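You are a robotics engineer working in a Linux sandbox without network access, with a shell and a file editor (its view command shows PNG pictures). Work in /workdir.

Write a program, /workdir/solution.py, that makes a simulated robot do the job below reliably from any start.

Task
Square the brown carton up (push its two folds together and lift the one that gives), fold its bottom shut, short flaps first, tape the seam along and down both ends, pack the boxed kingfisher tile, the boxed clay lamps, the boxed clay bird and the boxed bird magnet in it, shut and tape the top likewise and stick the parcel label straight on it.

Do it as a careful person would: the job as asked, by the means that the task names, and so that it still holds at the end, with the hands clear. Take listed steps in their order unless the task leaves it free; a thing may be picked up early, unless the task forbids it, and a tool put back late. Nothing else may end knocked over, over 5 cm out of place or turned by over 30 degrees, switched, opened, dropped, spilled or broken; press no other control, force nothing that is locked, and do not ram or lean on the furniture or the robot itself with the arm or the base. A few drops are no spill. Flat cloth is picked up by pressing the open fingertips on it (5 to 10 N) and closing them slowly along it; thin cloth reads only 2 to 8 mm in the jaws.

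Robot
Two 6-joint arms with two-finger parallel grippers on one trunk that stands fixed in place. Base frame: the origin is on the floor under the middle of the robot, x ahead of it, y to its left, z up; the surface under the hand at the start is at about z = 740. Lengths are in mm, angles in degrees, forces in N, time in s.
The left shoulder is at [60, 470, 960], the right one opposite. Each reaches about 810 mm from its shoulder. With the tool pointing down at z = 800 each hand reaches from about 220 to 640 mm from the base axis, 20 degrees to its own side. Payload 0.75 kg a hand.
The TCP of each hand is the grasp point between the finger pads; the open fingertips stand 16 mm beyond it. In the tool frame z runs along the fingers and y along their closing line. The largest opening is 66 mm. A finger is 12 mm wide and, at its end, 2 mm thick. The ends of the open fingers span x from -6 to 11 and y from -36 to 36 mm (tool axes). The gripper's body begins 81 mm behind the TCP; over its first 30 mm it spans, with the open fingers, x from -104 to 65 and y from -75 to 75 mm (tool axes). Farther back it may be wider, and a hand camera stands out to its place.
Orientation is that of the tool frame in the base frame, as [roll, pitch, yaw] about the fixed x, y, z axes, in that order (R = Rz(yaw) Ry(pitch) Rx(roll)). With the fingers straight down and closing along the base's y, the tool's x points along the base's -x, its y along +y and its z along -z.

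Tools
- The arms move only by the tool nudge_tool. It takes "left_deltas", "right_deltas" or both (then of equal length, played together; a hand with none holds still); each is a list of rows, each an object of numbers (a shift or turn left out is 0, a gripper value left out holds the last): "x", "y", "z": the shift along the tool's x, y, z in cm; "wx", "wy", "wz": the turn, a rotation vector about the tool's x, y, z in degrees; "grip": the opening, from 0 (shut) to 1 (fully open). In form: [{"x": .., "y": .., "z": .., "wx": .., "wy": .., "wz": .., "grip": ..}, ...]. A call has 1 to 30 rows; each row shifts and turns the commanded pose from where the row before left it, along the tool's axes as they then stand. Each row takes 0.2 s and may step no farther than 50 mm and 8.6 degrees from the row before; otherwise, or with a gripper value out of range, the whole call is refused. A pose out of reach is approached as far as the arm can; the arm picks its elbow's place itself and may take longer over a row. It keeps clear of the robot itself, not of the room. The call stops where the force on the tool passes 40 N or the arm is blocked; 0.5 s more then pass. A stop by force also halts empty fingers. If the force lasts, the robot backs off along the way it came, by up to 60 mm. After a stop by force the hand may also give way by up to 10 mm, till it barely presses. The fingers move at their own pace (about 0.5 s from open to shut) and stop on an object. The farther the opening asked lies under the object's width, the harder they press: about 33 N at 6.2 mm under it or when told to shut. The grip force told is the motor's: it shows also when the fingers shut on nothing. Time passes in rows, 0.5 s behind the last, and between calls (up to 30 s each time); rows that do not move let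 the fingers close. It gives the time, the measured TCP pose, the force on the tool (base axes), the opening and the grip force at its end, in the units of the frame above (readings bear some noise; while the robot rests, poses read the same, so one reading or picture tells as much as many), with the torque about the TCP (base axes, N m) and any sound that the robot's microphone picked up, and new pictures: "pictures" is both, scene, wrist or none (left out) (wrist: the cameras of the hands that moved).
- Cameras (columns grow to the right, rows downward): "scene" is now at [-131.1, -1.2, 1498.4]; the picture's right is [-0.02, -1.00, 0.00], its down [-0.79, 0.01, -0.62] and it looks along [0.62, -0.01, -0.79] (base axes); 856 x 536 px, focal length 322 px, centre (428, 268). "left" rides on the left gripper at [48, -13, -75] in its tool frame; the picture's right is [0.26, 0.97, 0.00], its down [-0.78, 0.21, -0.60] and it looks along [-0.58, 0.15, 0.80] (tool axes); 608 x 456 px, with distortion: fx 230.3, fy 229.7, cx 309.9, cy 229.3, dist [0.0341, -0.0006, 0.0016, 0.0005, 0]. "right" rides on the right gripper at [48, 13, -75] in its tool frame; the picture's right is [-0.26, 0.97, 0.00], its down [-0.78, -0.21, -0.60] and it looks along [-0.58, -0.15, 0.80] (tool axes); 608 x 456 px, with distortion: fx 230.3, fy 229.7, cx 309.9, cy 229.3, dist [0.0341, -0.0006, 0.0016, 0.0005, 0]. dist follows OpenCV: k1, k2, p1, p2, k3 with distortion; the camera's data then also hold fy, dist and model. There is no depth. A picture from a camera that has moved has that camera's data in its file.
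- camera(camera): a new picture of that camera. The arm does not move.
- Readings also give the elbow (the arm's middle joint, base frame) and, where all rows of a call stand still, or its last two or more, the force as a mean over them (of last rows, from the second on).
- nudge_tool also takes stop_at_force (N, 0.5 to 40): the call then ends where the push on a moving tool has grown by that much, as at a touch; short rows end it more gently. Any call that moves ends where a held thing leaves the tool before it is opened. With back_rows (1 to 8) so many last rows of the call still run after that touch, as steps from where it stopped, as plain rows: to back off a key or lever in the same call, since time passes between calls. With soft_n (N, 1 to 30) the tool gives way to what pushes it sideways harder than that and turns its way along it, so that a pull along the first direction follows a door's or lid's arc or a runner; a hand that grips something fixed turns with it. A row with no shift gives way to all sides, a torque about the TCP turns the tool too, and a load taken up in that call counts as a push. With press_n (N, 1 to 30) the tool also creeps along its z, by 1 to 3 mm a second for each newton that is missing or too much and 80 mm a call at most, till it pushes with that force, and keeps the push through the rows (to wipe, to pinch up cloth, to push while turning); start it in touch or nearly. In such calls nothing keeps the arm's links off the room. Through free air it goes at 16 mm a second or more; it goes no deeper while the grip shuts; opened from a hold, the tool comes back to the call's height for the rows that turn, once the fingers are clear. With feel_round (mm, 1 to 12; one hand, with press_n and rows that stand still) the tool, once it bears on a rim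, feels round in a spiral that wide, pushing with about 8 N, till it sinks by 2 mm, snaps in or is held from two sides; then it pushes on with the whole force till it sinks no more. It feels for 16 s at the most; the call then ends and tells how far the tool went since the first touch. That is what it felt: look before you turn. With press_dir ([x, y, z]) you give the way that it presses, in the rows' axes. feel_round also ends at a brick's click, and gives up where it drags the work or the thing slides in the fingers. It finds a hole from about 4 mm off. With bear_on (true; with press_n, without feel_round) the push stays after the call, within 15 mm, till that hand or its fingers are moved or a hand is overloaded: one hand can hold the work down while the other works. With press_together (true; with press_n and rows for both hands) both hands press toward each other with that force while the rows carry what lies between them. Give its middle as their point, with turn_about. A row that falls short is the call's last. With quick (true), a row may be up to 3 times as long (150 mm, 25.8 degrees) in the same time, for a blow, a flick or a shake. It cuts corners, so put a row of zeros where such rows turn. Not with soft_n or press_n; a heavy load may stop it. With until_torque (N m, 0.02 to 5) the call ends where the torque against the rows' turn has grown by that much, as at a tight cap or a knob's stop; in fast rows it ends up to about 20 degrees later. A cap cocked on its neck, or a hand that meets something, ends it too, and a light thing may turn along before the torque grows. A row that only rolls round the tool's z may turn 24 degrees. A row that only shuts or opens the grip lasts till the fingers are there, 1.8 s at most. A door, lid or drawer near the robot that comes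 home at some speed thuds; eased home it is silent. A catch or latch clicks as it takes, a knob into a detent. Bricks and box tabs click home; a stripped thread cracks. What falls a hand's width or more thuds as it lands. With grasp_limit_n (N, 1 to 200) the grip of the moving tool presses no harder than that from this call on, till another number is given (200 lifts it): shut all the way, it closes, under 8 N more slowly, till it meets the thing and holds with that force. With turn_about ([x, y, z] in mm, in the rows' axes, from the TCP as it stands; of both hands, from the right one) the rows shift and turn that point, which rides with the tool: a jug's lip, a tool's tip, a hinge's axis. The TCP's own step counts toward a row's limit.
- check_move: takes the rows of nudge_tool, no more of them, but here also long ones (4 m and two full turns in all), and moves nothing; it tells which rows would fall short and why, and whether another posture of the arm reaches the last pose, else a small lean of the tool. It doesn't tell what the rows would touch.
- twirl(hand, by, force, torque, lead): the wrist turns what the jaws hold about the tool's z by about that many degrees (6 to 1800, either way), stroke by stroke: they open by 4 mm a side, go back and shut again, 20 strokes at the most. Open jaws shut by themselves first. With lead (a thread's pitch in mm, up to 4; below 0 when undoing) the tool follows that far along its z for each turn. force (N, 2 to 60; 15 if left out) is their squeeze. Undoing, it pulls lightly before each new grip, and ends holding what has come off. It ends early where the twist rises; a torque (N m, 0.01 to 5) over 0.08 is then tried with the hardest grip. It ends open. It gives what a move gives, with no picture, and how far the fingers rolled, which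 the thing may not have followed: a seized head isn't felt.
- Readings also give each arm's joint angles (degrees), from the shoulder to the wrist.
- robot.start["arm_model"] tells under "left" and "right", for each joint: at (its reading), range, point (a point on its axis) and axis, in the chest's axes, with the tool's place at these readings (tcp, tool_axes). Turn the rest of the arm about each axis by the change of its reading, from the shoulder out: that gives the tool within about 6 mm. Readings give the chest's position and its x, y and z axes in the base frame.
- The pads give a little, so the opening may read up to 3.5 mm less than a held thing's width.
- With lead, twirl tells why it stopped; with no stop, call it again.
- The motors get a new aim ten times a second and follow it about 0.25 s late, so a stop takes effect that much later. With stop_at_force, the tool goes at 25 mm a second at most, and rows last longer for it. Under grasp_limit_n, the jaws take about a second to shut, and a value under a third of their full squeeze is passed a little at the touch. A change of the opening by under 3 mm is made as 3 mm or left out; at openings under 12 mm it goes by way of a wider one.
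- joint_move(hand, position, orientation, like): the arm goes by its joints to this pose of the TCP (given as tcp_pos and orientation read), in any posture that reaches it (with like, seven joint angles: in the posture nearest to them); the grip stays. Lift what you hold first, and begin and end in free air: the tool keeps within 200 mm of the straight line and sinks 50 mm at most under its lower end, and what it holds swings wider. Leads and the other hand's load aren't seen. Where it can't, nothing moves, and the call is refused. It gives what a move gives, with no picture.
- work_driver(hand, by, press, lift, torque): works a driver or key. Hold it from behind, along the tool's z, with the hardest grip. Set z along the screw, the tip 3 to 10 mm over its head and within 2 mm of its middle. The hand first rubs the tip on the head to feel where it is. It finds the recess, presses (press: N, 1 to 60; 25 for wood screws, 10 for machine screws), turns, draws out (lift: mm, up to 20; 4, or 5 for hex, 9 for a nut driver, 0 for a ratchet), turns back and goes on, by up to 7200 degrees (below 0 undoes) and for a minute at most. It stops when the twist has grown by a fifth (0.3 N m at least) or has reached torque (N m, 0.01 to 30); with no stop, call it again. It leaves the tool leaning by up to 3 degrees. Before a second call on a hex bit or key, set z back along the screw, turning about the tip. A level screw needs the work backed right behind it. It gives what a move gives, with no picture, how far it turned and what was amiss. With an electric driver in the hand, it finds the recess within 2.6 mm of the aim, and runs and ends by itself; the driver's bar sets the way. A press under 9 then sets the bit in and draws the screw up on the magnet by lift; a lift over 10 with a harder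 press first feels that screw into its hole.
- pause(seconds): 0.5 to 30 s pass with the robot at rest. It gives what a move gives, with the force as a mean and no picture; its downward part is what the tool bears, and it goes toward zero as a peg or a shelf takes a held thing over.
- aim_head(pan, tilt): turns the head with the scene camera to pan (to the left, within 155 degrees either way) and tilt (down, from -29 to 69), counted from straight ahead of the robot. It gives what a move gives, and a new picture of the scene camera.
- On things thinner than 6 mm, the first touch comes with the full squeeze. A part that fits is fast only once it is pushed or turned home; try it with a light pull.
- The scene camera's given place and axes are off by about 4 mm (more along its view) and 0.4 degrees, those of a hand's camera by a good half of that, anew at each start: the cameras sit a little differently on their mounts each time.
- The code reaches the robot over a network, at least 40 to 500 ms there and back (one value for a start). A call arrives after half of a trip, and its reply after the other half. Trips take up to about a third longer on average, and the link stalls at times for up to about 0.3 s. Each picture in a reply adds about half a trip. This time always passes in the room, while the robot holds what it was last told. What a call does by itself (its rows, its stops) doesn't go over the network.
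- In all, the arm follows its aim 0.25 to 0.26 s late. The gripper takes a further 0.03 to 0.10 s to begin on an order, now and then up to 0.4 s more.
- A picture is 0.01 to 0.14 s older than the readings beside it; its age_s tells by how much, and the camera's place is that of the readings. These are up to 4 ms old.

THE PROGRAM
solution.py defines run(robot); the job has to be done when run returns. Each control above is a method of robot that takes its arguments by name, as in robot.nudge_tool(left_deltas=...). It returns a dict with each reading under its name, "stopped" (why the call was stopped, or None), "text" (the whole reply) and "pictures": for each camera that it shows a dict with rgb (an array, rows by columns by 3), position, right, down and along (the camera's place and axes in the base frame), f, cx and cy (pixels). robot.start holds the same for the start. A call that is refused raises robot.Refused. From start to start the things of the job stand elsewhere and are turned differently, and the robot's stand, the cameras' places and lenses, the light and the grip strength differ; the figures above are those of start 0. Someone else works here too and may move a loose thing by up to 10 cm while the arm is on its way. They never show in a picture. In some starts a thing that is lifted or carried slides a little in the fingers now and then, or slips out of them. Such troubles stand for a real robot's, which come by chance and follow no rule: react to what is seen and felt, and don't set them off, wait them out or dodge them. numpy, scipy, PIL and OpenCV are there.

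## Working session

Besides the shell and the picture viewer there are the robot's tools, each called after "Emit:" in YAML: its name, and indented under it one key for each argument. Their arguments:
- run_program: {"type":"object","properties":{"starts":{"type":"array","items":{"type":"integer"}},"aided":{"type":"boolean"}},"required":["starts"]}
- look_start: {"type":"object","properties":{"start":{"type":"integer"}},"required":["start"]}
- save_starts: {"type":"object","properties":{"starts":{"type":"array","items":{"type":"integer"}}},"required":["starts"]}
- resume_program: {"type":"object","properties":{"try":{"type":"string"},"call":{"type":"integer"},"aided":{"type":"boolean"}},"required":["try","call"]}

Start 0 reads:
time: 0.0
left_tcp_pos: [345.9, 236.0, 1061.7]
left_orientation: [179.6, -0.4, 179.9]
left_contact_force: [0.4, 0.0, 0.3]
left_moment: [0.0, -0.02, 0.01]
left_grip_width: 66.0
left_finger_force: 0.0
left_joint angles: [39.4, 2.3, 0.0, 86.9, -0.1, 91.4, 39.2]
left_elbow: [115.0, 425.1, 1256.9]
right_tcp_pos: [286.1, -46.5, 1044.0]
right_orientation: [-179.4, -0.3, -179.9]
right_contact_force: [-0.3, 0.8, -0.1]
right_moment: [0.01, -0.01, 0.01]
right_grip_width: 66.0
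right_finger_force: 0.0
right_joint angles: [61.9, 26.0, 0.0, 56.2, 0.1, 98.4, 61.7]
right_elbow: [147.0, -306.8, 1203.0]
chest position: [-0.1, 0.1, 959.9]
chest axes: [[1.0, 0.0, 0.0], [0.0, 1.0, 0.0], [0.0, 0.0, 1.0]]
head pan, tilt: [-0.9, 52.0]
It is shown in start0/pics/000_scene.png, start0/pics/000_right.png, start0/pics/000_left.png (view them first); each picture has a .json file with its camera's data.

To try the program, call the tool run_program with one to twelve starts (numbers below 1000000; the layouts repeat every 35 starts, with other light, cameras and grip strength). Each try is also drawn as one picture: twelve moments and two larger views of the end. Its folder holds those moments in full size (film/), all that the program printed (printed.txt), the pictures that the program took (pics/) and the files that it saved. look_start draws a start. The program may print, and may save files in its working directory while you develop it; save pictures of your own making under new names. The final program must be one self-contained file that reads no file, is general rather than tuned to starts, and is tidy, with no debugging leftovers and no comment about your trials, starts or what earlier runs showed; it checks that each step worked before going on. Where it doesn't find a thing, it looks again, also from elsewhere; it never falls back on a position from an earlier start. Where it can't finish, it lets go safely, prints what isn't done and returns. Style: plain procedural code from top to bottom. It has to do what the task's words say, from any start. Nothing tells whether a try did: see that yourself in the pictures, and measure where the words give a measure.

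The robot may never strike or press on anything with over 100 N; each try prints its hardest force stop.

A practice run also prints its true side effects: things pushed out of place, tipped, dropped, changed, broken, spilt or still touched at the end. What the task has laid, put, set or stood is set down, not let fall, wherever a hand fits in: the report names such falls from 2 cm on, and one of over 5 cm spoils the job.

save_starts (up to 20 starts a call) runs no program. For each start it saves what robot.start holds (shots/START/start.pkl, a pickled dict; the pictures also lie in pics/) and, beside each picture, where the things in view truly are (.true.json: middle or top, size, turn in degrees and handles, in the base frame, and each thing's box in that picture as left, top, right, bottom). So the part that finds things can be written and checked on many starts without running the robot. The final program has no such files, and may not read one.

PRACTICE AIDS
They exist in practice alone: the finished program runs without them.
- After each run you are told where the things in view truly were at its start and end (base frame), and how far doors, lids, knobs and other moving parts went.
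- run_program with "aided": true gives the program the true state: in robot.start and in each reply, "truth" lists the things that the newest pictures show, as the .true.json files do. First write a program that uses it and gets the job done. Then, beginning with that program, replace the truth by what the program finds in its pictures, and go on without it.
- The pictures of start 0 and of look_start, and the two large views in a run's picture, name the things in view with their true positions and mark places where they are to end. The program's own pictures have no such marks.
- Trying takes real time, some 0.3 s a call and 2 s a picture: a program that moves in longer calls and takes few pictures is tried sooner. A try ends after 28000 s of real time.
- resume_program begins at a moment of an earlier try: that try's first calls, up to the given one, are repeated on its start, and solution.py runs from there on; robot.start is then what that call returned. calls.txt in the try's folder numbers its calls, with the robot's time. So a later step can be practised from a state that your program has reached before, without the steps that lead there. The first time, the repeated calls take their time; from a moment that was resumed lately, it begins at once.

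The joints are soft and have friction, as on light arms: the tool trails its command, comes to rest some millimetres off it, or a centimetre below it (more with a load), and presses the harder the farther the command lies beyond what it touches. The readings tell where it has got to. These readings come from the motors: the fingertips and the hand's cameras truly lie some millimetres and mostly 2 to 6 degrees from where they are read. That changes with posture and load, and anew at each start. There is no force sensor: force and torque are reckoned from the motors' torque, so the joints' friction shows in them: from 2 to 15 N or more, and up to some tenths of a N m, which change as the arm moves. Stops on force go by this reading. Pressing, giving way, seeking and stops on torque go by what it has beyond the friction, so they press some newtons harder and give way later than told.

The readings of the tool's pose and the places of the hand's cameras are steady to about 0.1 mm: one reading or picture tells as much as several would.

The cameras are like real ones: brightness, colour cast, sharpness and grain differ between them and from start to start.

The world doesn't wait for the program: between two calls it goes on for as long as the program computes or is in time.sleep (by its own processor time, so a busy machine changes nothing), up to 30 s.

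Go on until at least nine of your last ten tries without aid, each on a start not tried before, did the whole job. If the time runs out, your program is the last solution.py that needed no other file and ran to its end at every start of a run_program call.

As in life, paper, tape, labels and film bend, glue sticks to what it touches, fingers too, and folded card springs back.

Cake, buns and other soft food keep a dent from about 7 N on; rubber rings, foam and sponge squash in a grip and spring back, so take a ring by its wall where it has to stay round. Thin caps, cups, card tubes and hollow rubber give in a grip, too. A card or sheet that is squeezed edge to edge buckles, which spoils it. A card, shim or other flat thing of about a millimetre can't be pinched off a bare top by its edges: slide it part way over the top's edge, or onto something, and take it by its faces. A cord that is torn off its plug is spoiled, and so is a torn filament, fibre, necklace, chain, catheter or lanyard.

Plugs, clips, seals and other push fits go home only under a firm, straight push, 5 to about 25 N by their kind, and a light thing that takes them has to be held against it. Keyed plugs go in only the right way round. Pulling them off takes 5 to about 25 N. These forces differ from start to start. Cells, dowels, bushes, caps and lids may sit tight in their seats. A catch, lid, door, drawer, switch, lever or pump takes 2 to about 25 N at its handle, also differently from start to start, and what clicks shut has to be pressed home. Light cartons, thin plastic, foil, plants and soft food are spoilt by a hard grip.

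```bash
cd /workdir; ls -laR . | head -50; nproc; free -g; python3 -c "import sys; print(sys.version)"; pip list 2>/dev/null
```

```text
.:
total 16
drwxr-xr-x  4 agent agent 4096 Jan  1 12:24 .
drwxr-xr-x 22 root  root  4096 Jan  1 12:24 ..
drwxr-xr-x  2 agent agent 4096 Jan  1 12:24 pics
drwxr-xr-x  3 agent agent 4096 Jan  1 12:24 start0

./pics:
total 8
drwxr-xr-x 2 agent agent 4096 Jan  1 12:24 .
drwxr-xr-x 4 agent agent 4096 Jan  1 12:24 ..

./start0:
total 12
drwxr-xr-x 3 agent agent 4096 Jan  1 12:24 .
drwxr-xr-x 4 agent agent 4096 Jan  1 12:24 ..
drwxr-xr-x 2 agent agent 4096 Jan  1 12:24 pics

./start0/pics:
total 1376
drwxr-xr-x 2 agent agent   4096 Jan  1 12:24 .
drwxr-xr-x 3 agent agent   4096 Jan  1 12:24 ..
-rw-r--r-- 1 agent agent    273 Jan  1  1970 000_left.json
-rw-r--r-- 1 agent agent 412069 Jan  1  1970 000_left.png
-rw-r--r-- 1 agent agent    275 Jan  1  1970 000_right.json
-rw-r--r-- 1 agent agent 424898 Jan  1  1970 000_right.png
-rw-r--r-- 1 agent agent    197 Jan  1  1970 000_scene.json
-rw-r--r-- 1 agent agent 546218 Jan  1  1970 000_scene.png
2
               total        used        free      shared  buff/cache   available
Mem:               3           0           3           0           0           3
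Swap:              0           0           0
3.13.15 (main, Aug  5 2026, 12:25:43) [GCC 15.3.0]
```

View /workdir/start0/pics/000_scene.png

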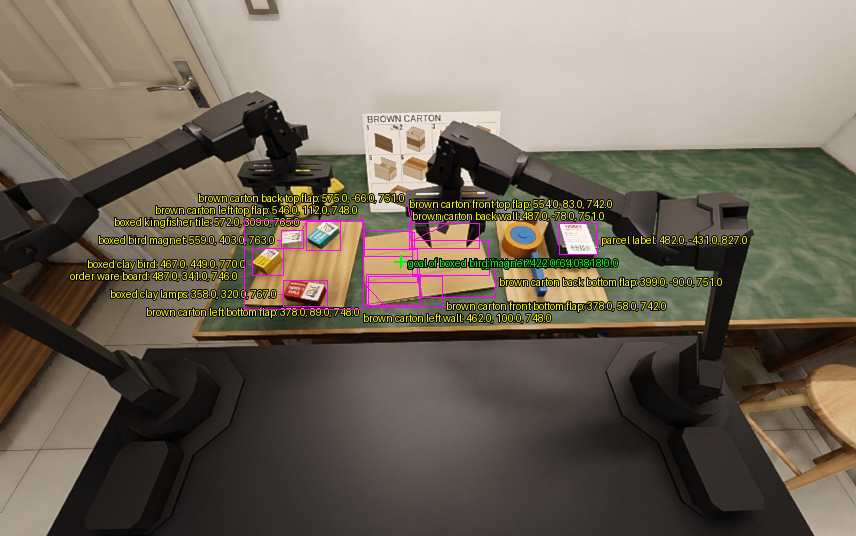

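View /workdir/start0/pics/000_right.png

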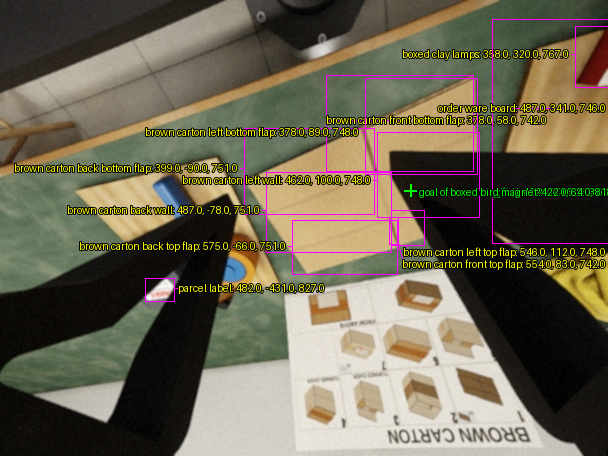

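View /workdir/start0/pics/000_left.png

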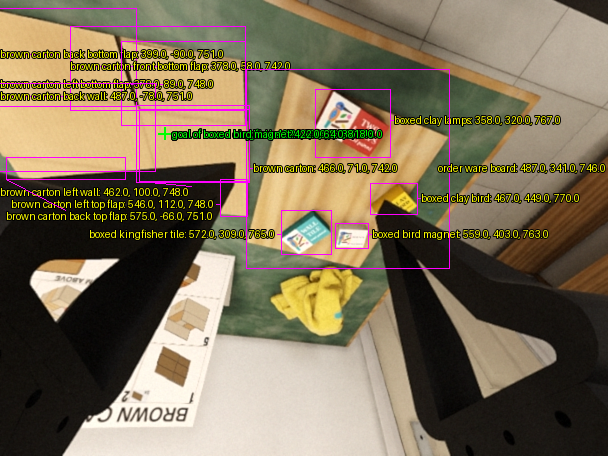

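Emit:
save_starts:
  starts: [0,1,2,3,4,5,6,7,8,9,10,11,12,13,14,15,16,17,18,19]

```text
shots/0: start.pkl, pics/000_scene.true.json, pics/000_right.true.json, pics/000_left.true.json
shots/1: start.pkl, pics/000_scene.true.json, pics/000_right.true.json, pics/000_left.true.json
shots/2: start.pkl, pics/000_scene.true.json, pics/000_right.true.json, pics/000_left.true.json
shots/3: start.pkl, pics/000_scene.true.json, pics/000_right.true.json, pics/000_left.true.json
shots/4: start.pkl, pics/000_scene.true.json, pics/000_right.true.json, pics/000_left.true.json
shots/5: start.pkl, pics/000_scene.true.json, pics/000_right.true.json, pics/000_left.true.json
shots/6: start.pkl, pics/000_scene.true.json, pics/000_right.true.json, pics/000_left.true.json
shots/7: start.pkl, pics/000_scene.true.json, pics/000_right.true.json, pics/000_left.true.json
shots/8: start.pkl, pics/000_scene.true.json, pics/000_right.true.json, pics/000_left.true.json
shots/9: start.pkl, pics/000_scene.true.json, pics/000_right.true.json, pics/000_left.true.json
shots/10: start.pkl, pics/000_scene.true.json, pics/000_right.true.json, pics/000_left.true.json
shots/11: start.pkl, pics/000_scene.true.json, pics/000_right.true.json, pics/000_left.true.json
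shots/12: start.pkl, pics/000_scene.true.json, pics/000_right.true.json, pics/000_left.true.json
shots/13: start.pkl, pics/000_scene.true.json, pics/000_right.true.json, pics/000_left.true.json
shots/14: start.pkl, pics/000_scene.true.json, pics/000_right.true.json, pics/000_left.true.json
shots/15: start.pkl, pics/000_scene.true.json, pics/000_right.true.json, pics/000_left.true.json
shots/16: start.pkl, pics/000_scene.true.json, pics/000_right.true.json, pics/000_left.true.json
shots/17: start.pkl, pics/000_scene.true.json, pics/000_right.true.json, pics/000_left.true.json
shots/18: start.pkl, pics/000_scene.true.json, pics/000_right.true.json, pics/000_left.true.json
shots/19: start.pkl, pics/000_scene.true.json, pics/000_right.true.json, pics/000_left.true.json
```

```bash
cd /workdir; ls -R shots/0; python3 -c "
import json
for x in json.load(open('shots/0/pics/000_scene.true.json')) if isinstance(json.load(open('shots/0/pics/000_scene.true.json')),list) else json.load(open('shots/0/pics/000_scene.true.json')).items(): print(x)
"; python3 -c "
import pickle
d=pickle.load(open('shots/0/start.pkl','rb'))
for k,v in d.items():
    if k=='pictures':
        for c,p in v.items(): print(c,{a:(b if a!='rgb' else b.shape) for a,b in p.items()})
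    else: print(k,':',v)
"
```

```text
shots/0:
pics
start.pkl

shots/0/pics:
000_left.json
000_left.png
000_left.true.json
000_right.json
000_right.png
000_right.true.json
000_scene.json
000_scene.png
000_scene.true.json
('time_s', 0.0)
('things', [{'name': 'brown carton', 'centre': [466.0, 71.0, 742.0], 'size': [210.0, 101.0, 4.0], 'yaw': -82.0, 'tilt': 0, 'foot_top_z': [740.0, 743.0]}, {'name': 'boxed kingfisher tile', 'centre': [572.0, 309.0, 765.0], 'size': [85.0, 54.0, 26.0], 'yaw': 146.0, 'tilt': 0, 'foot_top_z': [752.0, 778.0], 'box': [306, 221, 340, 250]}, {'name': 'brown carton inside', 'top': [422.0, 64.0, 818.0], 'size': [198.0, 138.0], 'yaw': -82.0}, {'name': 'boxed clay lamps', 'centre': [358.0, 320.0, 767.0], 'size': [96.0, 50.0, 30.0], 'yaw': 78.0, 'tilt': 0, 'foot_top_z': [752.0, 782.0], 'box': [283, 280, 327, 306]}, {'name': 'boxed clay bird', 'centre': [467.0, 449.0, 770.0], 'size': [62.0, 42.0, 36.0], 'yaw': 152.0, 'tilt': 0, 'foot_top_z': [752.0, 788.0], 'box': [252, 248, 283, 275]}, {'name': 'boxed bird magnet', 'centre': [559.0, 403.0, 763.0], 'size': [58.0, 46.0, 22.0], 'yaw': 101.0, 'tilt': 0, 'foot_top_z': [752.0, 774.0], 'box': [281, 230, 303, 248]}, {'name': 'parcel label', 'centre': [482.0, -431.0, 827.0], 'size': [76.0, 114.0, 0.0], 'yaw': -93.0, 'tilt': 0, 'foot_top_z': [826.0, 828.0], 'box': [559, 223, 597, 254]}, {'name': 'brown carton back bottom flap', 'centre': [399.0, -90.0, 751.0], 'handles': [[374.0, -128.0, 751.0]], 'moves': 'turns', 'axis': [0.14, -0.99, 0.0], 'pivot': [437.0, -85.0, 751.0], 'now': 0.0, 'shut_open': [90.0, 0.0], 'box': [419, 265, 495, 297]}, {'name': 'brown carton front bottom flap', 'centre': [378.0, 58.0, 742.0], 'handles': [[344.0, 88.0, 742.0]], 'moves': 'turns', 'axis': [-0.14, 0.99, 0.0], 'pivot': [416.0, 64.0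, 742.0], 'now': 0.0, 'shut_open': [90.0, 0.0], 'box': [368, 276, 442, 307]}, {'name': 'brown carton left bottom flap', 'centre': [378.0, 89.0, 748.0], 'handles': [[352.0, 61.0, 749.0]], 'moves': 'turns', 'axis': [0.14, -0.99, 0.03], 'pivot': [416.0, 94.0, 748.0], 'now': 0.0, 'shut_open': [90.0, 0.0], 'box': [366, 274, 420, 305]}, {'name': 'brown carton back wall', 'centre': [487.0, -78.0, 751.0], 'moves': 'turns', 'axis': [-0.99, -0.14, 0.0], 'pivot': [501.0, -182.0, 749.0], 'now': 178.0, 'shut_open': [90.0, 0.0], 'box': [412, 240, 489, 275]}, {'name': 'order ware board', 'centre': [487.0, 341.0, 746.0], 'size': [270.0, 320.0, 12.0], 'yaw': -93.0, 'tilt': 0, 'foot_top_z': [740.0, 752.0], 'box': [244, 220, 363, 309]}, {'name': 'brown carton left wall', 'centre': [462.0, 100.0, 748.0], 'moves': 'turns', 'axis': [-0.99, -0.14, 0.0], 'pivot': [472.0, 26.0, 749.0], 'now': 2.0, 'shut_open': [90.0, 0.0], 'box': [363, 249, 417, 282]}, {'name': 'brown carton left top flap', 'centre': [546.0, 112.0, 748.0], 'handles': [[575.0, 116.0, 748.0]], 'moves': 'turns', 'axis': [-0.14, 0.99, -0.03], 'pivot': [508.0, 107.0, 748.0], 'now': 0.0, 'shut_open': [90.0, 0.0], 'box': [364, 231, 412, 256]}, {'name': 'brown carton front top flap', 'centre': [554.0, 83.0, 742.0], 'handles': [[583.0, 87.0, 742.0]], 'moves': 'turns', 'axis': [0.14, -0.99, 0.0], 'pivot': [516.0, 78.0, 742.0], 'now': 0.0, 'shut_open': [90.0, 0.0], 'box': [409, 232, 414, 248]}, {'name': 'brown carton back top flap', 'centre': [575.0, -66.0, 751.0], 'handles': [[604.0, -61.0, 751.0]], 'moves': 'turns', 'axis': [-0.14, 0.99, 0.0], 'pivot': [537.0, -71.0, 751.0], 'now': 0.0, 'shut_open': [90.0, 0.0], 'box': [411, 223, 479, 248]}])
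stopped : None
text : time: 0.0
left_tcp_pos: [345.9, 236.0, 1061.7]
left_orientation: [179.6, -0.4, 179.9]
left_contact_force: [0.4, 0.0, 0.3]
left_moment: [0.0, -0.02, 0.01]
left_grip_width: 66.0
left_finger_force: 0.0
left_joint angles: [39.4, 2.3, 0.0, 86.9, -0.1, 91.4, 39.2]
left_elbow: [115.0, 425.1, 1256.9]
right_tcp_pos: [286.1, -46.5, 1044.0]
right_orientation: [-179.4, -0.3, -179.9]
right_contact_force: [-0.3, 0.8, -0.1]
right_moment: [0.01, -0.01, 0.01]
right_grip_width: 66.0
right_finger_force: 0.0
right_joint angles: [61.9, 26.0, 0.0, 56.2, 0.1, 98.4, 61.7]
right_elbow: [147.0, -306.8, 1203.0]
chest position: [-0.1, 0.1, 959.9]
chest axes: [[1.0, 0.0, 0.0], [0.0, 1.0, 0.0], [0.0, 0.0, 1.0]]
head pan, tilt: [-0.9, 52.0]
time : 0.0
left_tcp_pos : [345.9, 236.0, 1061.7]
left_orientation : [179.6, -0.4, 179.9]
left_contact_force : [0.4, 0.0, 0.3]
left_moment : [0.0, -0.02, 0.01]
left_grip_width : 66.0
left_finger_force : 0.0
left_joint angles : [39.4, 2.3, 0.0, 86.9, -0.1, 91.4, 39.2]
left_elbow : [115.0, 425.1, 1256.9]
right_tcp_pos : [286.1, -46.5, 1044.0]
right_orientation : [-179.4, -0.3, -179.9]
right_contact_force : [-0.3, 0.8, -0.1]
right_moment : [0.01, -0.01, 0.01]
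right_grip_width : 66.0
right_finger_force : 0.0
right_joint angles : [61.9, 26.0, 0.0, 56.2, 0.1, 98.4, 61.7]
right_elbow : [147.0, -306.8, 1203.0]
chest position : [-0.1, 0.1, 959.9]
chest axes : [[1.0, 0.0, 0.0], [0.0, 1.0, 0.0], [0.0, 0.0, 1.0]]
head pan, tilt : [-0.9, 52.0]
scene {'position': array([-1.3110e+02, -1.2000e+00,  1.4984e+03]), 'right': array([-0.0161, -0.9999,  0.    ]), 'down': array([-0.7882,  0.0127, -0.6153]), 'along': array([ 0.6152, -0.0099, -0.7883]), 'f': 322.5, 'cx': 428.0, 'cy': 268.0, 'age_s': 0.069, 'rgb': (536, 856, 3)}
right {'position': array([ 238.5,  -33.9, 1119.7]), 'right': array([ 0.2536,  0.9672, -0.011 ]), 'down': array([ 0.7799, -0.1978,  0.5939]), 'along': array([ 0.5722, -0.1592, -0.8045]), 'f': 230.3, 'cx': 309.9, 'cy': 229.3, 'fy': 229.7, 'dist': array([ 0.0341, -0.0006,  0.0016,  0.0005,  0.    ]), 'model': 'radial', 'age_s': 0.083, 'rgb': (456, 608, 3)}
left {'position': array([ 298.9,  222.7, 1135.9]), 'right': array([-0.2545,  0.9671,  0.0091]), 'down': array([0.7801, 0.1997, 0.593 ]), 'along': array([ 0.5716,  0.1581, -0.8051]), 'f': 230.3, 'cx': 309.9, 'cy': 229.3, 'fy': 229.7, 'dist': array([ 0.0341, -0.0006,  0.0016,  0.0005,  0.    ]), 'model': 'radial', 'age_s': 0.086, 'rgb': (456, 608, 3)}
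arm_model : {'left': {'at': [39.36, 2.32, 0.0, 86.93, -0.08, 91.36, 39.22], 'range': [[-175.0, 175.0], [-104.0, 70.0], [0.0, 0.0], [2.0, 178.0], [-175.0, 175.0], [-105.0, 126.0], [-175.0, 175.0]], 'point': [[60.0, 470.0, -48.0], [60.0, 470.0, 0.0], [60.0, 470.0, 0.0], [115.4, 424.6, 297.3], [270.0, 297.7, 300.0], [347.3, 234.3, 301.3], [346.5, 235.1, 196.5]], 'axis': [[0.0, 0.0, -1.0], [0.6342, 0.7732, 0.0], [0.0, 0.0, 0.0], [0.6342, 0.7732, 0.0], [-0.7731, 0.6341, -0.0131], [0.6342, 0.7732, 0.0014], [0.0074, -0.0078, 0.9999]], 'slides': [False, False, False, False, False, False, False], 'tcp': [345.9, 235.9, 101.6], 'tool_axes': [[-1.0, 0.0016, 0.0066], [0.0017, 1.0, 0.0078], [-0.0066, 0.0078, -0.9999]]}, 'right': {'at': [61.88, 26.02, 0.0, 56.24, 0.07, 98.42, 61.72], 'range': [[-175.0, 175.0], [-104.0, 70.0], [0.0, 0.0], [2.0, 178.0], [-175.0, 175.0], [-105.0, 126.0], [-175.0, 175.0]], 'point': [[60.0, -470.0, -48.1], [60.0, -470.0, 0.0], [60.0, -470.0, 0.0], [147.3, -306.7, 243.5], [240.7, -131.9, 270.4], [287.4, -44.5, 283.8], [286.7, -45.6, 179.1]], 'axis': [[0.0, 0.0, 1.0], [-0.882, 0.4713, 0.0], [0.0, 0.0, 0.0], [-0.882, 0.4713, 0.0], [0.467, 0.8739, 0.1346], [-0.882, 0.4712, 0.0013], [-0.0067, -0.0099, -0.9999]], 'slides': [False, False, False, False, False, False, False], 'tcp': [286.1, -46.5, 84.1], 'tool_axes': [[-1.0, -0.0022, 0.006], [-0.0023, 0.9999, -0.0099], [-0.0059, -0.0099, -0.9999]]}}
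```

```bash
cd /workdir; mkdir -p tmp; python3 -c "
import cv2,numpy as np
ims=[]
for s in range(12):
    im=cv2.imread(f'shots/{s}/pics/000_scene.png')[70:360,150:710]
    cv2.putText(im,str(s),(5,20),0,0.7,(0,0,255),2)
    ims.append(im)
rows=[np.hstack(ims[i:i+3]) for i in range(0,12,3)]
cv2.imwrite('tmp/a.png',np.vstack(rows))
"
```

```text
(no output)
```

View /workdir/tmp/a.png

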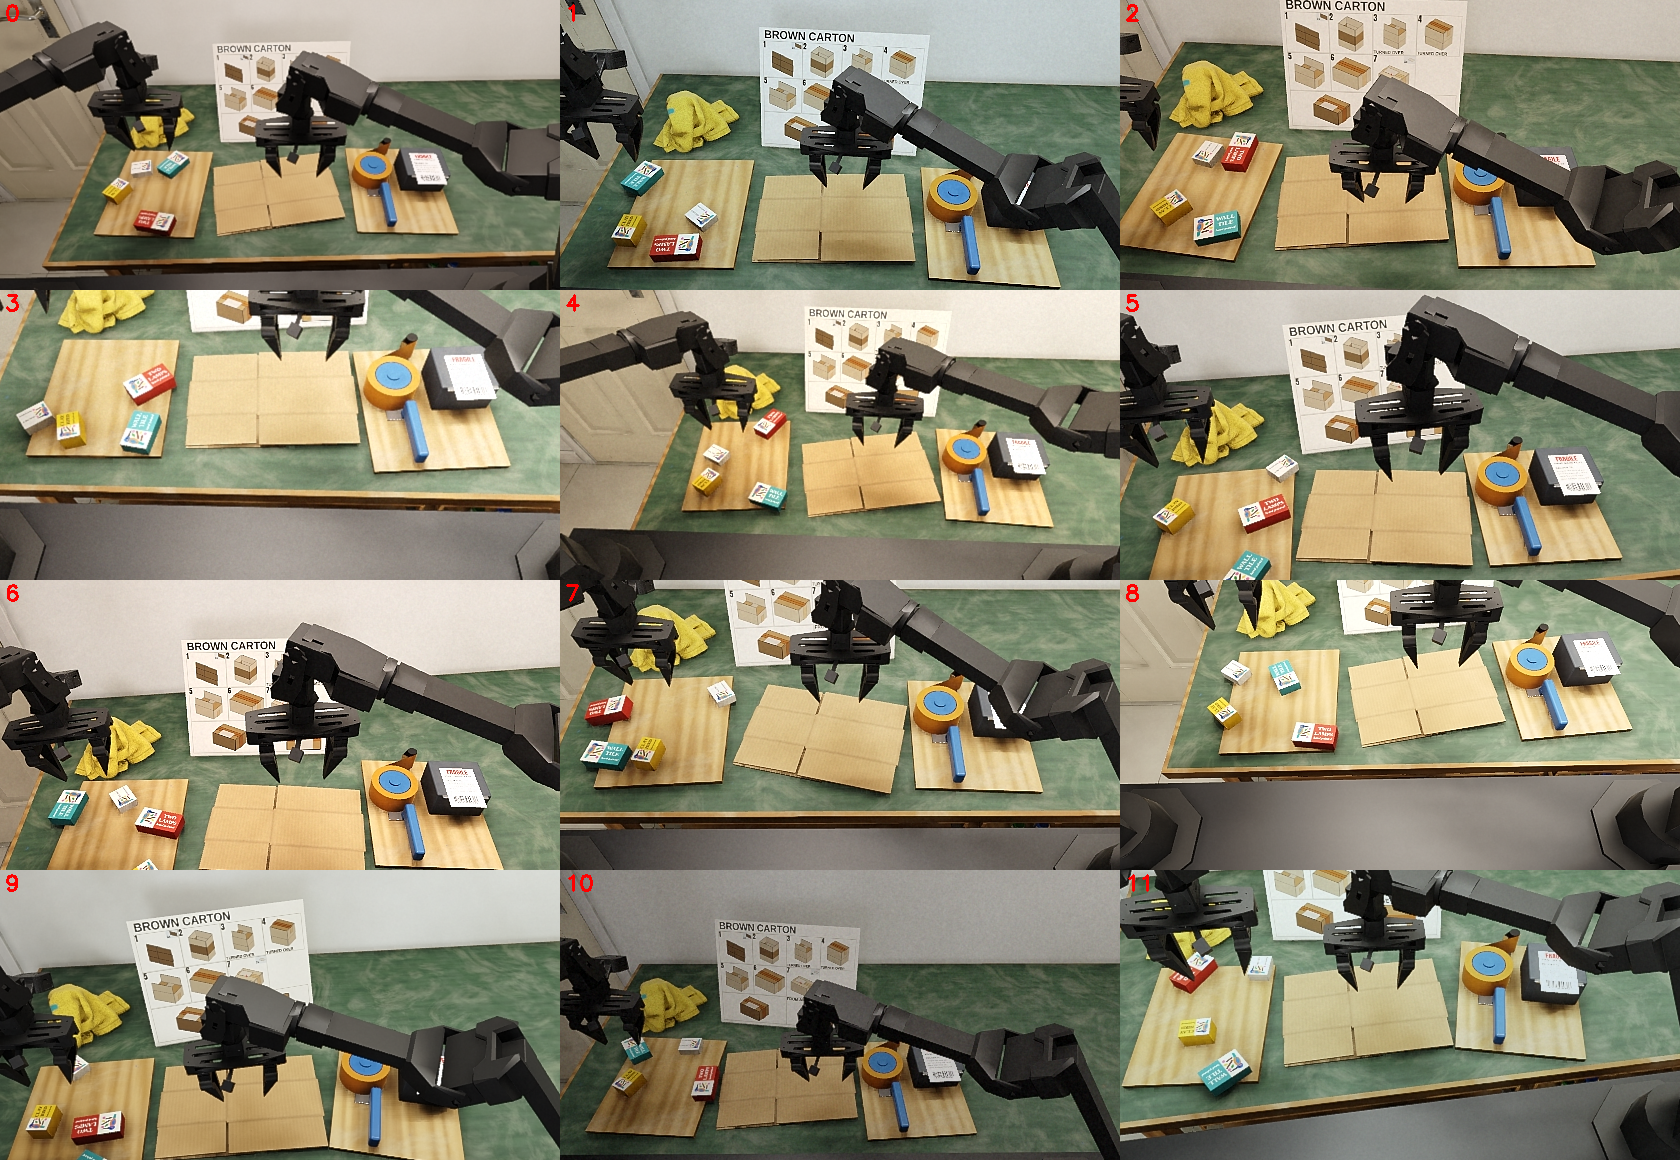

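Emit:
save_starts:
  starts: [20,21,22,23,24,25,26,27,28,29,30,31,32,33,34]

```text
shots/20: start.pkl, pics/000_scene.true.json, pics/000_right.true.json, pics/000_left.true.json
shots/21: start.pkl, pics/000_scene.true.json, pics/000_right.true.json, pics/000_left.true.json
shots/22: start.pkl, pics/000_scene.true.json, pics/000_right.true.json, pics/000_left.true.json
shots/23: start.pkl, pics/000_scene.true.json, pics/000_right.true.json, pics/000_left.true.json
shots/24: start.pkl, pics/000_scene.true.json, pics/000_right.true.json, pics/000_left.true.json
shots/25: start.pkl, pics/000_scene.true.json, pics/000_right.true.json, pics/000_left.true.json
shots/26: start.pkl, pics/000_scene.true.json, pics/000_right.true.json, pics/000_left.true.json
shots/27: start.pkl, pics/000_scene.true.json, pics/000_right.true.json, pics/000_left.true.json
shots/28: start.pkl, pics/000_scene.true.json, pics/000_right.true.json, pics/000_left.true.json
shots/29: start.pkl, pics/000_scene.true.json, pics/000_right.true.json, pics/000_left.true.json
shots/30: start.pkl, pics/000_scene.true.json, pics/000_right.true.json, pics/000_left.true.json
shots/31: start.pkl, pics/000_scene.true.json, pics/000_right.true.json, pics/000_left.true.json
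shots/32: start.pkl, pics/000_scene.true.json, pics/000_right.true.json, pics/000_left.true.json
shots/33: start.pkl, pics/000_scene.true.json, pics/000_right.true.json, pics/000_left.true.json
shots/34: start.pkl, pics/000_scene.true.json, pics/000_right.true.json, pics/000_left.true.json
```

```bash
cd /workdir; python3 -c "
import json,pickle
names=set()
for s in range(35):
    T={}
    for c in ['scene','left','right']:
        for t in json.load(open(f'shots/{s}/pics/000_{c}.true.json'))['things']:
            T[t['name']]=t; names.add(t['name'])
    d=pickle.load(open(f'shots/{s}/start.pkl','rb'))
    g=lambda n,k:T.get(n,{}).get(k)
    print(s,g('brown carton','centre'),g('brown carton','size'),g('brown carton','yaw'),'in',g('brown carton inside','size'),'lab',g('parcel label','centre'),g('parcel label','yaw'),'board',g('order ware board','centre'),g('order ware board','yaw'),'cam',d['pictures']['scene']['position'],d['pictures']['scene']['f'])
print(names)
for s in range(35):
    T={}
    for c in ['scene','left','right']:
        for t in json.load(open(f'shots/{s}/pics/000_{c}.true.json'))['things']:
            T[t['name']]=t
    print(s,[(n[6:],t['centre'][:2],t['size'],t['yaw']) for n,t in sorted(T.items()) if n.startswith('boxed')]) if s<8 else None
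"
```

```text
0 [466.0, 71.0, 742.0] [210.0, 101.0, 4.0] -82.0 in [198.0, 138.0] lab [482.0, -431.0, 827.0] -93.0 board [487.0, 341.0, 746.0] -93.0 cam [-1.3110e+02 -1.2000e+00  1.4984e+03] 322.5
1 [426.0, 110.0, 742.0] [210.0, 101.0, 4.0] -88.0 in [198.0, 138.0] lab [429.0, -378.0, 827.0] -92.0 board [430.0, 384.0, 746.0] -88.0 cam [-130.2    3.8 1499.9] 395.3
2 [426.0, 198.0, 742.0] [210.0, 101.0, 4.0] -83.0 in [198.0, 138.0] lab [451.0, -273.0, 827.0] -86.0 board [425.0, 479.0, 746.0] -95.0 cam [-132.4    4.9 1497.1] 426.7
3 [482.0, 99.0, 742.0] [210.0, 101.0, 4.0] -88.0 in [198.0, 138.0] lab [479.0, -371.0, 827.0] -86.0 board [484.0, 378.0, 746.0] -89.0 cam [-1.4180e+02  1.2000e+00  1.4865e+03] 434.9
4 [415.0, 11.0, 742.0] [210.0, 101.0, 4.0] -81.0 in [198.0, 138.0] lab [432.0, -473.0, 827.0] -93.0 board [445.0, 301.0, 746.0] -86.0 cam [-135.2    2.2 1493.5] 325.1
5 [481.0, 15.0, 742.0] [210.0, 101.0, 4.0] -100.0 in [198.0, 138.0] lab [464.0, -457.0, 827.0] -93.0 board [475.0, 280.0, 746.0] -90.0 cam [-128.   -10.  1503.9] 441.0
6 [427.0, -9.0, 742.0] [210.0, 101.0, 4.0] -101.0 in [198.0, 138.0] lab [422.0, -487.0, 827.0] -99.0 board [442.0, 295.0, 746.0] -95.0 cam [-127.    -8.3 1505. ] 401.2
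7 [479.0, 98.0, 742.0] [210.0, 101.0, 4.0] -104.0 in [198.0, 138.0] lab [469.0, -381.0, 827.0] -92.0 board [482.0, 386.0, 746.0] -87.0 cam [-1.3690e+02 -8.0000e-01  1.4914e+03] 408.8
8 [451.0, 2.0, 742.0] [210.0, 101.0, 4.0] -80.0 in [198.0, 138.0] lab [499.0, -486.0, 827.0] -85.0 board [454.0, 282.0, 746.0] -89.0 cam [-1.4400e+02 -1.0000e+00  1.4844e+03] 365.7
9 [420.0, 110.0, 742.0] [210.0, 101.0, 4.0] -90.0 in [198.0, 138.0] lab [400.0, -380.0, 827.0] -105.0 board [409.0, 374.0, 746.0] -89.0 cam [-128.8   -6.3 1502.1] 412.1
10 [418.0, 206.0, 742.0] [210.0, 101.0, 4.0] -85.0 in [198.0, 138.0] lab [427.0, -268.0, 827.0] -87.0 board [428.0, 472.0, 746.0] -93.0 cam [-1.3070e+02 -9.0000e-01  1.4992e+03] 339.7
11 None None None in [198.0, 138.0] lab [447.0, -431.0, 827.0] -105.0 board [484.0, 333.0, 746.0] -96.0 cam [-139.1   -9.3 1489.7] 422.8
12 [484.0, 70.0, 742.0] [210.0, 101.0, 4.0] -89.0 in [198.0, 138.0] lab [482.0, -428.0, 827.0] -94.0 board [471.0, 348.0, 746.0] -90.0 cam [-131.8   -9.7 1498.5] 433.9
13 [487.0, 54.0, 742.0] [210.0, 101.0, 4.0] -91.0 in [198.0, 138.0] lab [477.0, -420.0, 827.0] -96.0 board [489.0, 352.0, 746.0] -86.0 cam [-1.2140e+02 -8.0000e-01  1.5146e+03] 383.8
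14 [476.0, 155.0, 742.0] [210.0, 101.0, 4.0] -85.0 in [198.0, 138.0] lab [490.0, -317.0, 827.0] -89.0 board [466.0, 435.0, 746.0] -93.0 cam [-132.5    8.4 1497.4] 428.2
15 [410.0, 95.0, 742.0] [210.0, 101.0, 4.0] -84.0 in [198.0, 138.0] lab [424.0, -384.0, 827.0] -88.0 board [444.0, 371.0, 746.0] -88.0 cam [-132.7    2.8 1496.6] 319.1
16 [472.0, 39.0, 742.0] [210.0, 101.0, 4.0] -94.0 in [198.0, 138.0] lab [490.0, -423.0, 827.0] -93.0 board [488.0, 329.0, 746.0] -92.0 cam [-121.7    5.2 1514.4] 360.8
17 [426.0, 57.0, 742.0] [210.0, 101.0, 4.0] -91.0 in [198.0, 138.0] lab [425.0, -424.0, 827.0] -89.0 board [424.0, 327.0, 746.0] -91.0 cam [-128.4   -9.7 1503.3] 435.3
18 [454.0, 181.0, 742.0] [210.0, 101.0, 4.0] -92.0 in [198.0, 138.0] lab [477.0, -335.0, 827.0] -95.0 board None None cam [-126.3    7.7 1506.2] 375.5
19 [405.0, 3.0, 742.0] [210.0, 101.0, 4.0] -104.0 in [198.0, 138.0] lab [405.0, -483.0, 827.0] -102.0 board [439.0, 288.0, 746.0] -93.0 cam [-1.3730e+02 -8.0000e-01  1.4911e+03] 380.1
20 [435.0, 39.0, 742.0] [210.0, 101.0, 4.0] -90.0 in [198.0, 138.0] lab [438.0, -433.0, 827.0] -86.0 board None None cam [-143.     2.1 1485.3] 351.8
21 [484.0, 43.0, 742.0] [210.0, 101.0, 4.0] -93.0 in [198.0, 138.0] lab [467.0, -425.0, 827.0] -98.0 board [482.0, 335.0, 746.0] -86.0 cam [-140.6  -14.5 1489.2] 326.5
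22 [470.0, 60.0, 742.0] [210.0, 101.0, 4.0] -95.0 in [198.0, 138.0] lab [496.0, -409.0, 827.0] -92.0 board [478.0, 333.0, 746.0] -89.0 cam [-130.4    3.7 1499.6] 389.6
23 [474.0, 65.0, 742.0] [210.0, 101.0, 4.0] -103.0 in [198.0, 138.0] lab [468.0, -424.0, 827.0] -97.0 board [457.0, 349.0, 746.0] -95.0 cam [-124.2   -3.9 1509.5] 365.0
24 [399.0, 105.0, 742.0] [210.0, 101.0, 4.0] -90.0 in [198.0, 138.0] lab [422.0, -358.0, 827.0] -90.0 board [426.0, 387.0, 746.0] -92.0 cam [-123.    13.1 1513.4] 333.7
25 [416.0, 166.0, 742.0] [210.0, 101.0, 4.0] -89.0 in [198.0, 138.0] lab [424.0, -332.0, 827.0] -96.0 board [432.0, 445.0, 746.0] -83.0 cam [-1.3300e+02  1.2000e+00  1.4961e+03] 418.9
26 [468.0, 175.0, 742.0] [210.0, 101.0, 4.0] -78.0 in [198.0, 138.0] lab [465.0, -308.0, 827.0] -91.0 board [481.0, 451.0, 746.0] -93.0 cam [-131.9    6.9 1498. ] 386.4
27 [431.0, 168.0, 742.0] [210.0, 101.0, 4.0] -96.0 in [198.0, 138.0] lab [449.0, -319.0, 827.0] -79.0 board [410.0, 440.0, 746.0] -86.0 cam [-124.9   -3.  1508. ] 419.0
28 [448.0, -1.0, 742.0] [210.0, 101.0, 4.0] -94.0 in [198.0, 138.0] lab [486.0, -475.0, 827.0] -94.0 board [456.0, 289.0, 746.0] -93.0 cam [-1.3600e+02  9.0000e-01  1.4926e+03] 437.3
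29 [470.0, 53.0, 742.0] [210.0, 101.0, 4.0] -103.0 in [198.0, 138.0] lab [480.0, -434.0, 827.0] -96.0 board [473.0, 324.0, 746.0] -93.0 cam [-134.2   -4.1 1494.8] 403.7
30 [466.0, 204.0, 742.0] [210.0, 101.0, 4.0] -97.0 in [198.0, 138.0] lab [482.0, -274.0, 827.0] -93.0 board [463.0, 478.0, 746.0] -88.0 cam [-142.    22.5 1490.1] 343.8
31 [483.0, 56.0, 742.0] [210.0, 101.0, 4.0] -89.0 in [198.0, 138.0] lab [461.0, -432.0, 827.0] -92.0 board [493.0, 335.0, 746.0] -95.0 cam [-134.9    3.5 1493.9] 394.2
32 [454.0, 88.0, 742.0] [210.0, 101.0, 4.0] -97.0 in [198.0, 138.0] lab [486.0, -397.0, 827.0] -86.0 board [476.0, 389.0, 746.0] -98.0 cam [-131.7    2.3 1497.7] 420.3
33 [463.0, 39.0, 742.0] [210.0, 101.0, 4.0] -90.0 in [198.0, 138.0] lab [465.0, -427.0, 827.0] -93.0 board [466.0, 331.0, 746.0] -92.0 cam [-137.5    4.7 1490.9] 400.5
34 [449.0, 169.0, 742.0] [210.0, 101.0, 4.0] -101.0 in [198.0, 138.0] lab [477.0, -339.0, 827.0] -85.0 board [470.0, 446.0, 746.0] -91.0 cam [-135.8   12.5 1493.9] 355.2
{'order ware board', 'boxed kingfisher tile', 'parcel label', 'brown carton inside', 'brown carton left top flap', 'packing ware board', 'brown carton left wall', 'boxed clay bird', 'brown carton back wall', 'brown carton front top flap', 'brown carton left bottom flap', 'brown carton back bottom flap', 'brown carton back top flap', 'boxed bird magnet', 'yellow kingfisher t-shirt', 'brown carton', 'boxed clay lamps', 'brown carton front bottom flap', 'blue tape gun'}
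0 [('bird magnet', [559.0, 403.0], [58.0, 46.0, 22.0], 101.0), ('clay bird', [467.0, 449.0], [62.0, 42.0, 36.0], 152.0), ('clay lamps', [358.0, 320.0], [96.0, 50.0, 30.0], 78.0), ('kingfisher tile', [572.0, 309.0], [85.0, 54.0, 26.0], 146.0)]
1 [('bird magnet', [396.0, 339.0], [58.0, 46.0, 22.0], 55.0), ('clay bird', [347.0, 485.0], [62.0, 42.0, 36.0], -3.0), ('clay lamps', [310.0, 370.0], [96.0, 50.0, 30.0], 96.0), ('kingfisher tile', [507.0, 516.0], [85.0, 54.0, 26.0], 157.0)]
2 [('bird magnet', [519.0, 492.0], [58.0, 46.0, 22.0], -14.0), ('clay bird', [359.0, 514.0], [62.0, 42.0, 36.0], 142.0), ('clay lamps', [528.0, 418.0], [96.0, 50.0, 30.0], 177.0), ('kingfisher tile', [319.0, 405.0], [85.0, 54.0, 26.0], -72.0)]
3 [('bird magnet', [405.0, 505.0], [58.0, 46.0, 22.0], 129.0), ('clay bird', [371.0, 422.0], [62.0, 42.0, 36.0], 17.0), ('clay lamps', [497.0, 285.0], [96.0, 50.0, 30.0], -52.0), ('kingfisher tile', [373.0, 283.0], [85.0, 54.0, 26.0], -9.0)]
4 [('bird magnet', [455.0, 370.0], [58.0, 46.0, 22.0], 63.0), ('clay bird', [355.0, 369.0], [62.0, 42.0, 36.0], 150.0), ('clay lamps', [581.0, 234.0], [96.0, 50.0, 30.0], -30.0), ('kingfisher tile', [318.0, 200.0], [85.0, 54.0, 26.0], -107.0)]
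5 [('bird magnet', [618.0, 171.0], [58.0, 46.0, 22.0], 134.0), ('clay bird', [497.0, 388.0], [62.0, 42.0, 36.0], -37.0), ('clay lamps', [484.0, 201.0], [96.0, 50.0, 30.0], -70.0), ('kingfisher tile', [337.0, 226.0], [85.0, 54.0, 26.0], -30.0)]
6 [('bird magnet', [530.0, 298.0], [58.0, 46.0, 22.0], 32.0), ('clay bird', [303.0, 224.0], [62.0, 42.0, 36.0], 126.0), ('clay lamps', [443.0, 202.0], [96.0, 50.0, 30.0], -110.0), ('kingfisher tile', [517.0, 422.0], [85.0, 54.0, 26.0], 169.0)]
7 [('bird magnet', [573.0, 275.0], [58.0, 46.0, 22.0], 34.0), ('clay bird', [389.0, 405.0], [62.0, 42.0, 36.0], -10.0), ('clay lamps', [518.0, 531.0], [96.0, 50.0, 30.0], 93.0), ('kingfisher tile', [388.0, 498.0], [85.0, 54.0, 26.0], -99.0)]
```

```bash
cd /workdir; python3 -c "
import cv2,numpy as np
im=cv2.imread('shots/3/pics/000_scene.png')[60:280,320:700]
cv2.imwrite('tmp/a.png',cv2.resize(im,None,fx=3.5,fy=3.5,interpolation=cv2.INTER_CUBIC))
"
```

```text
(no output)
```

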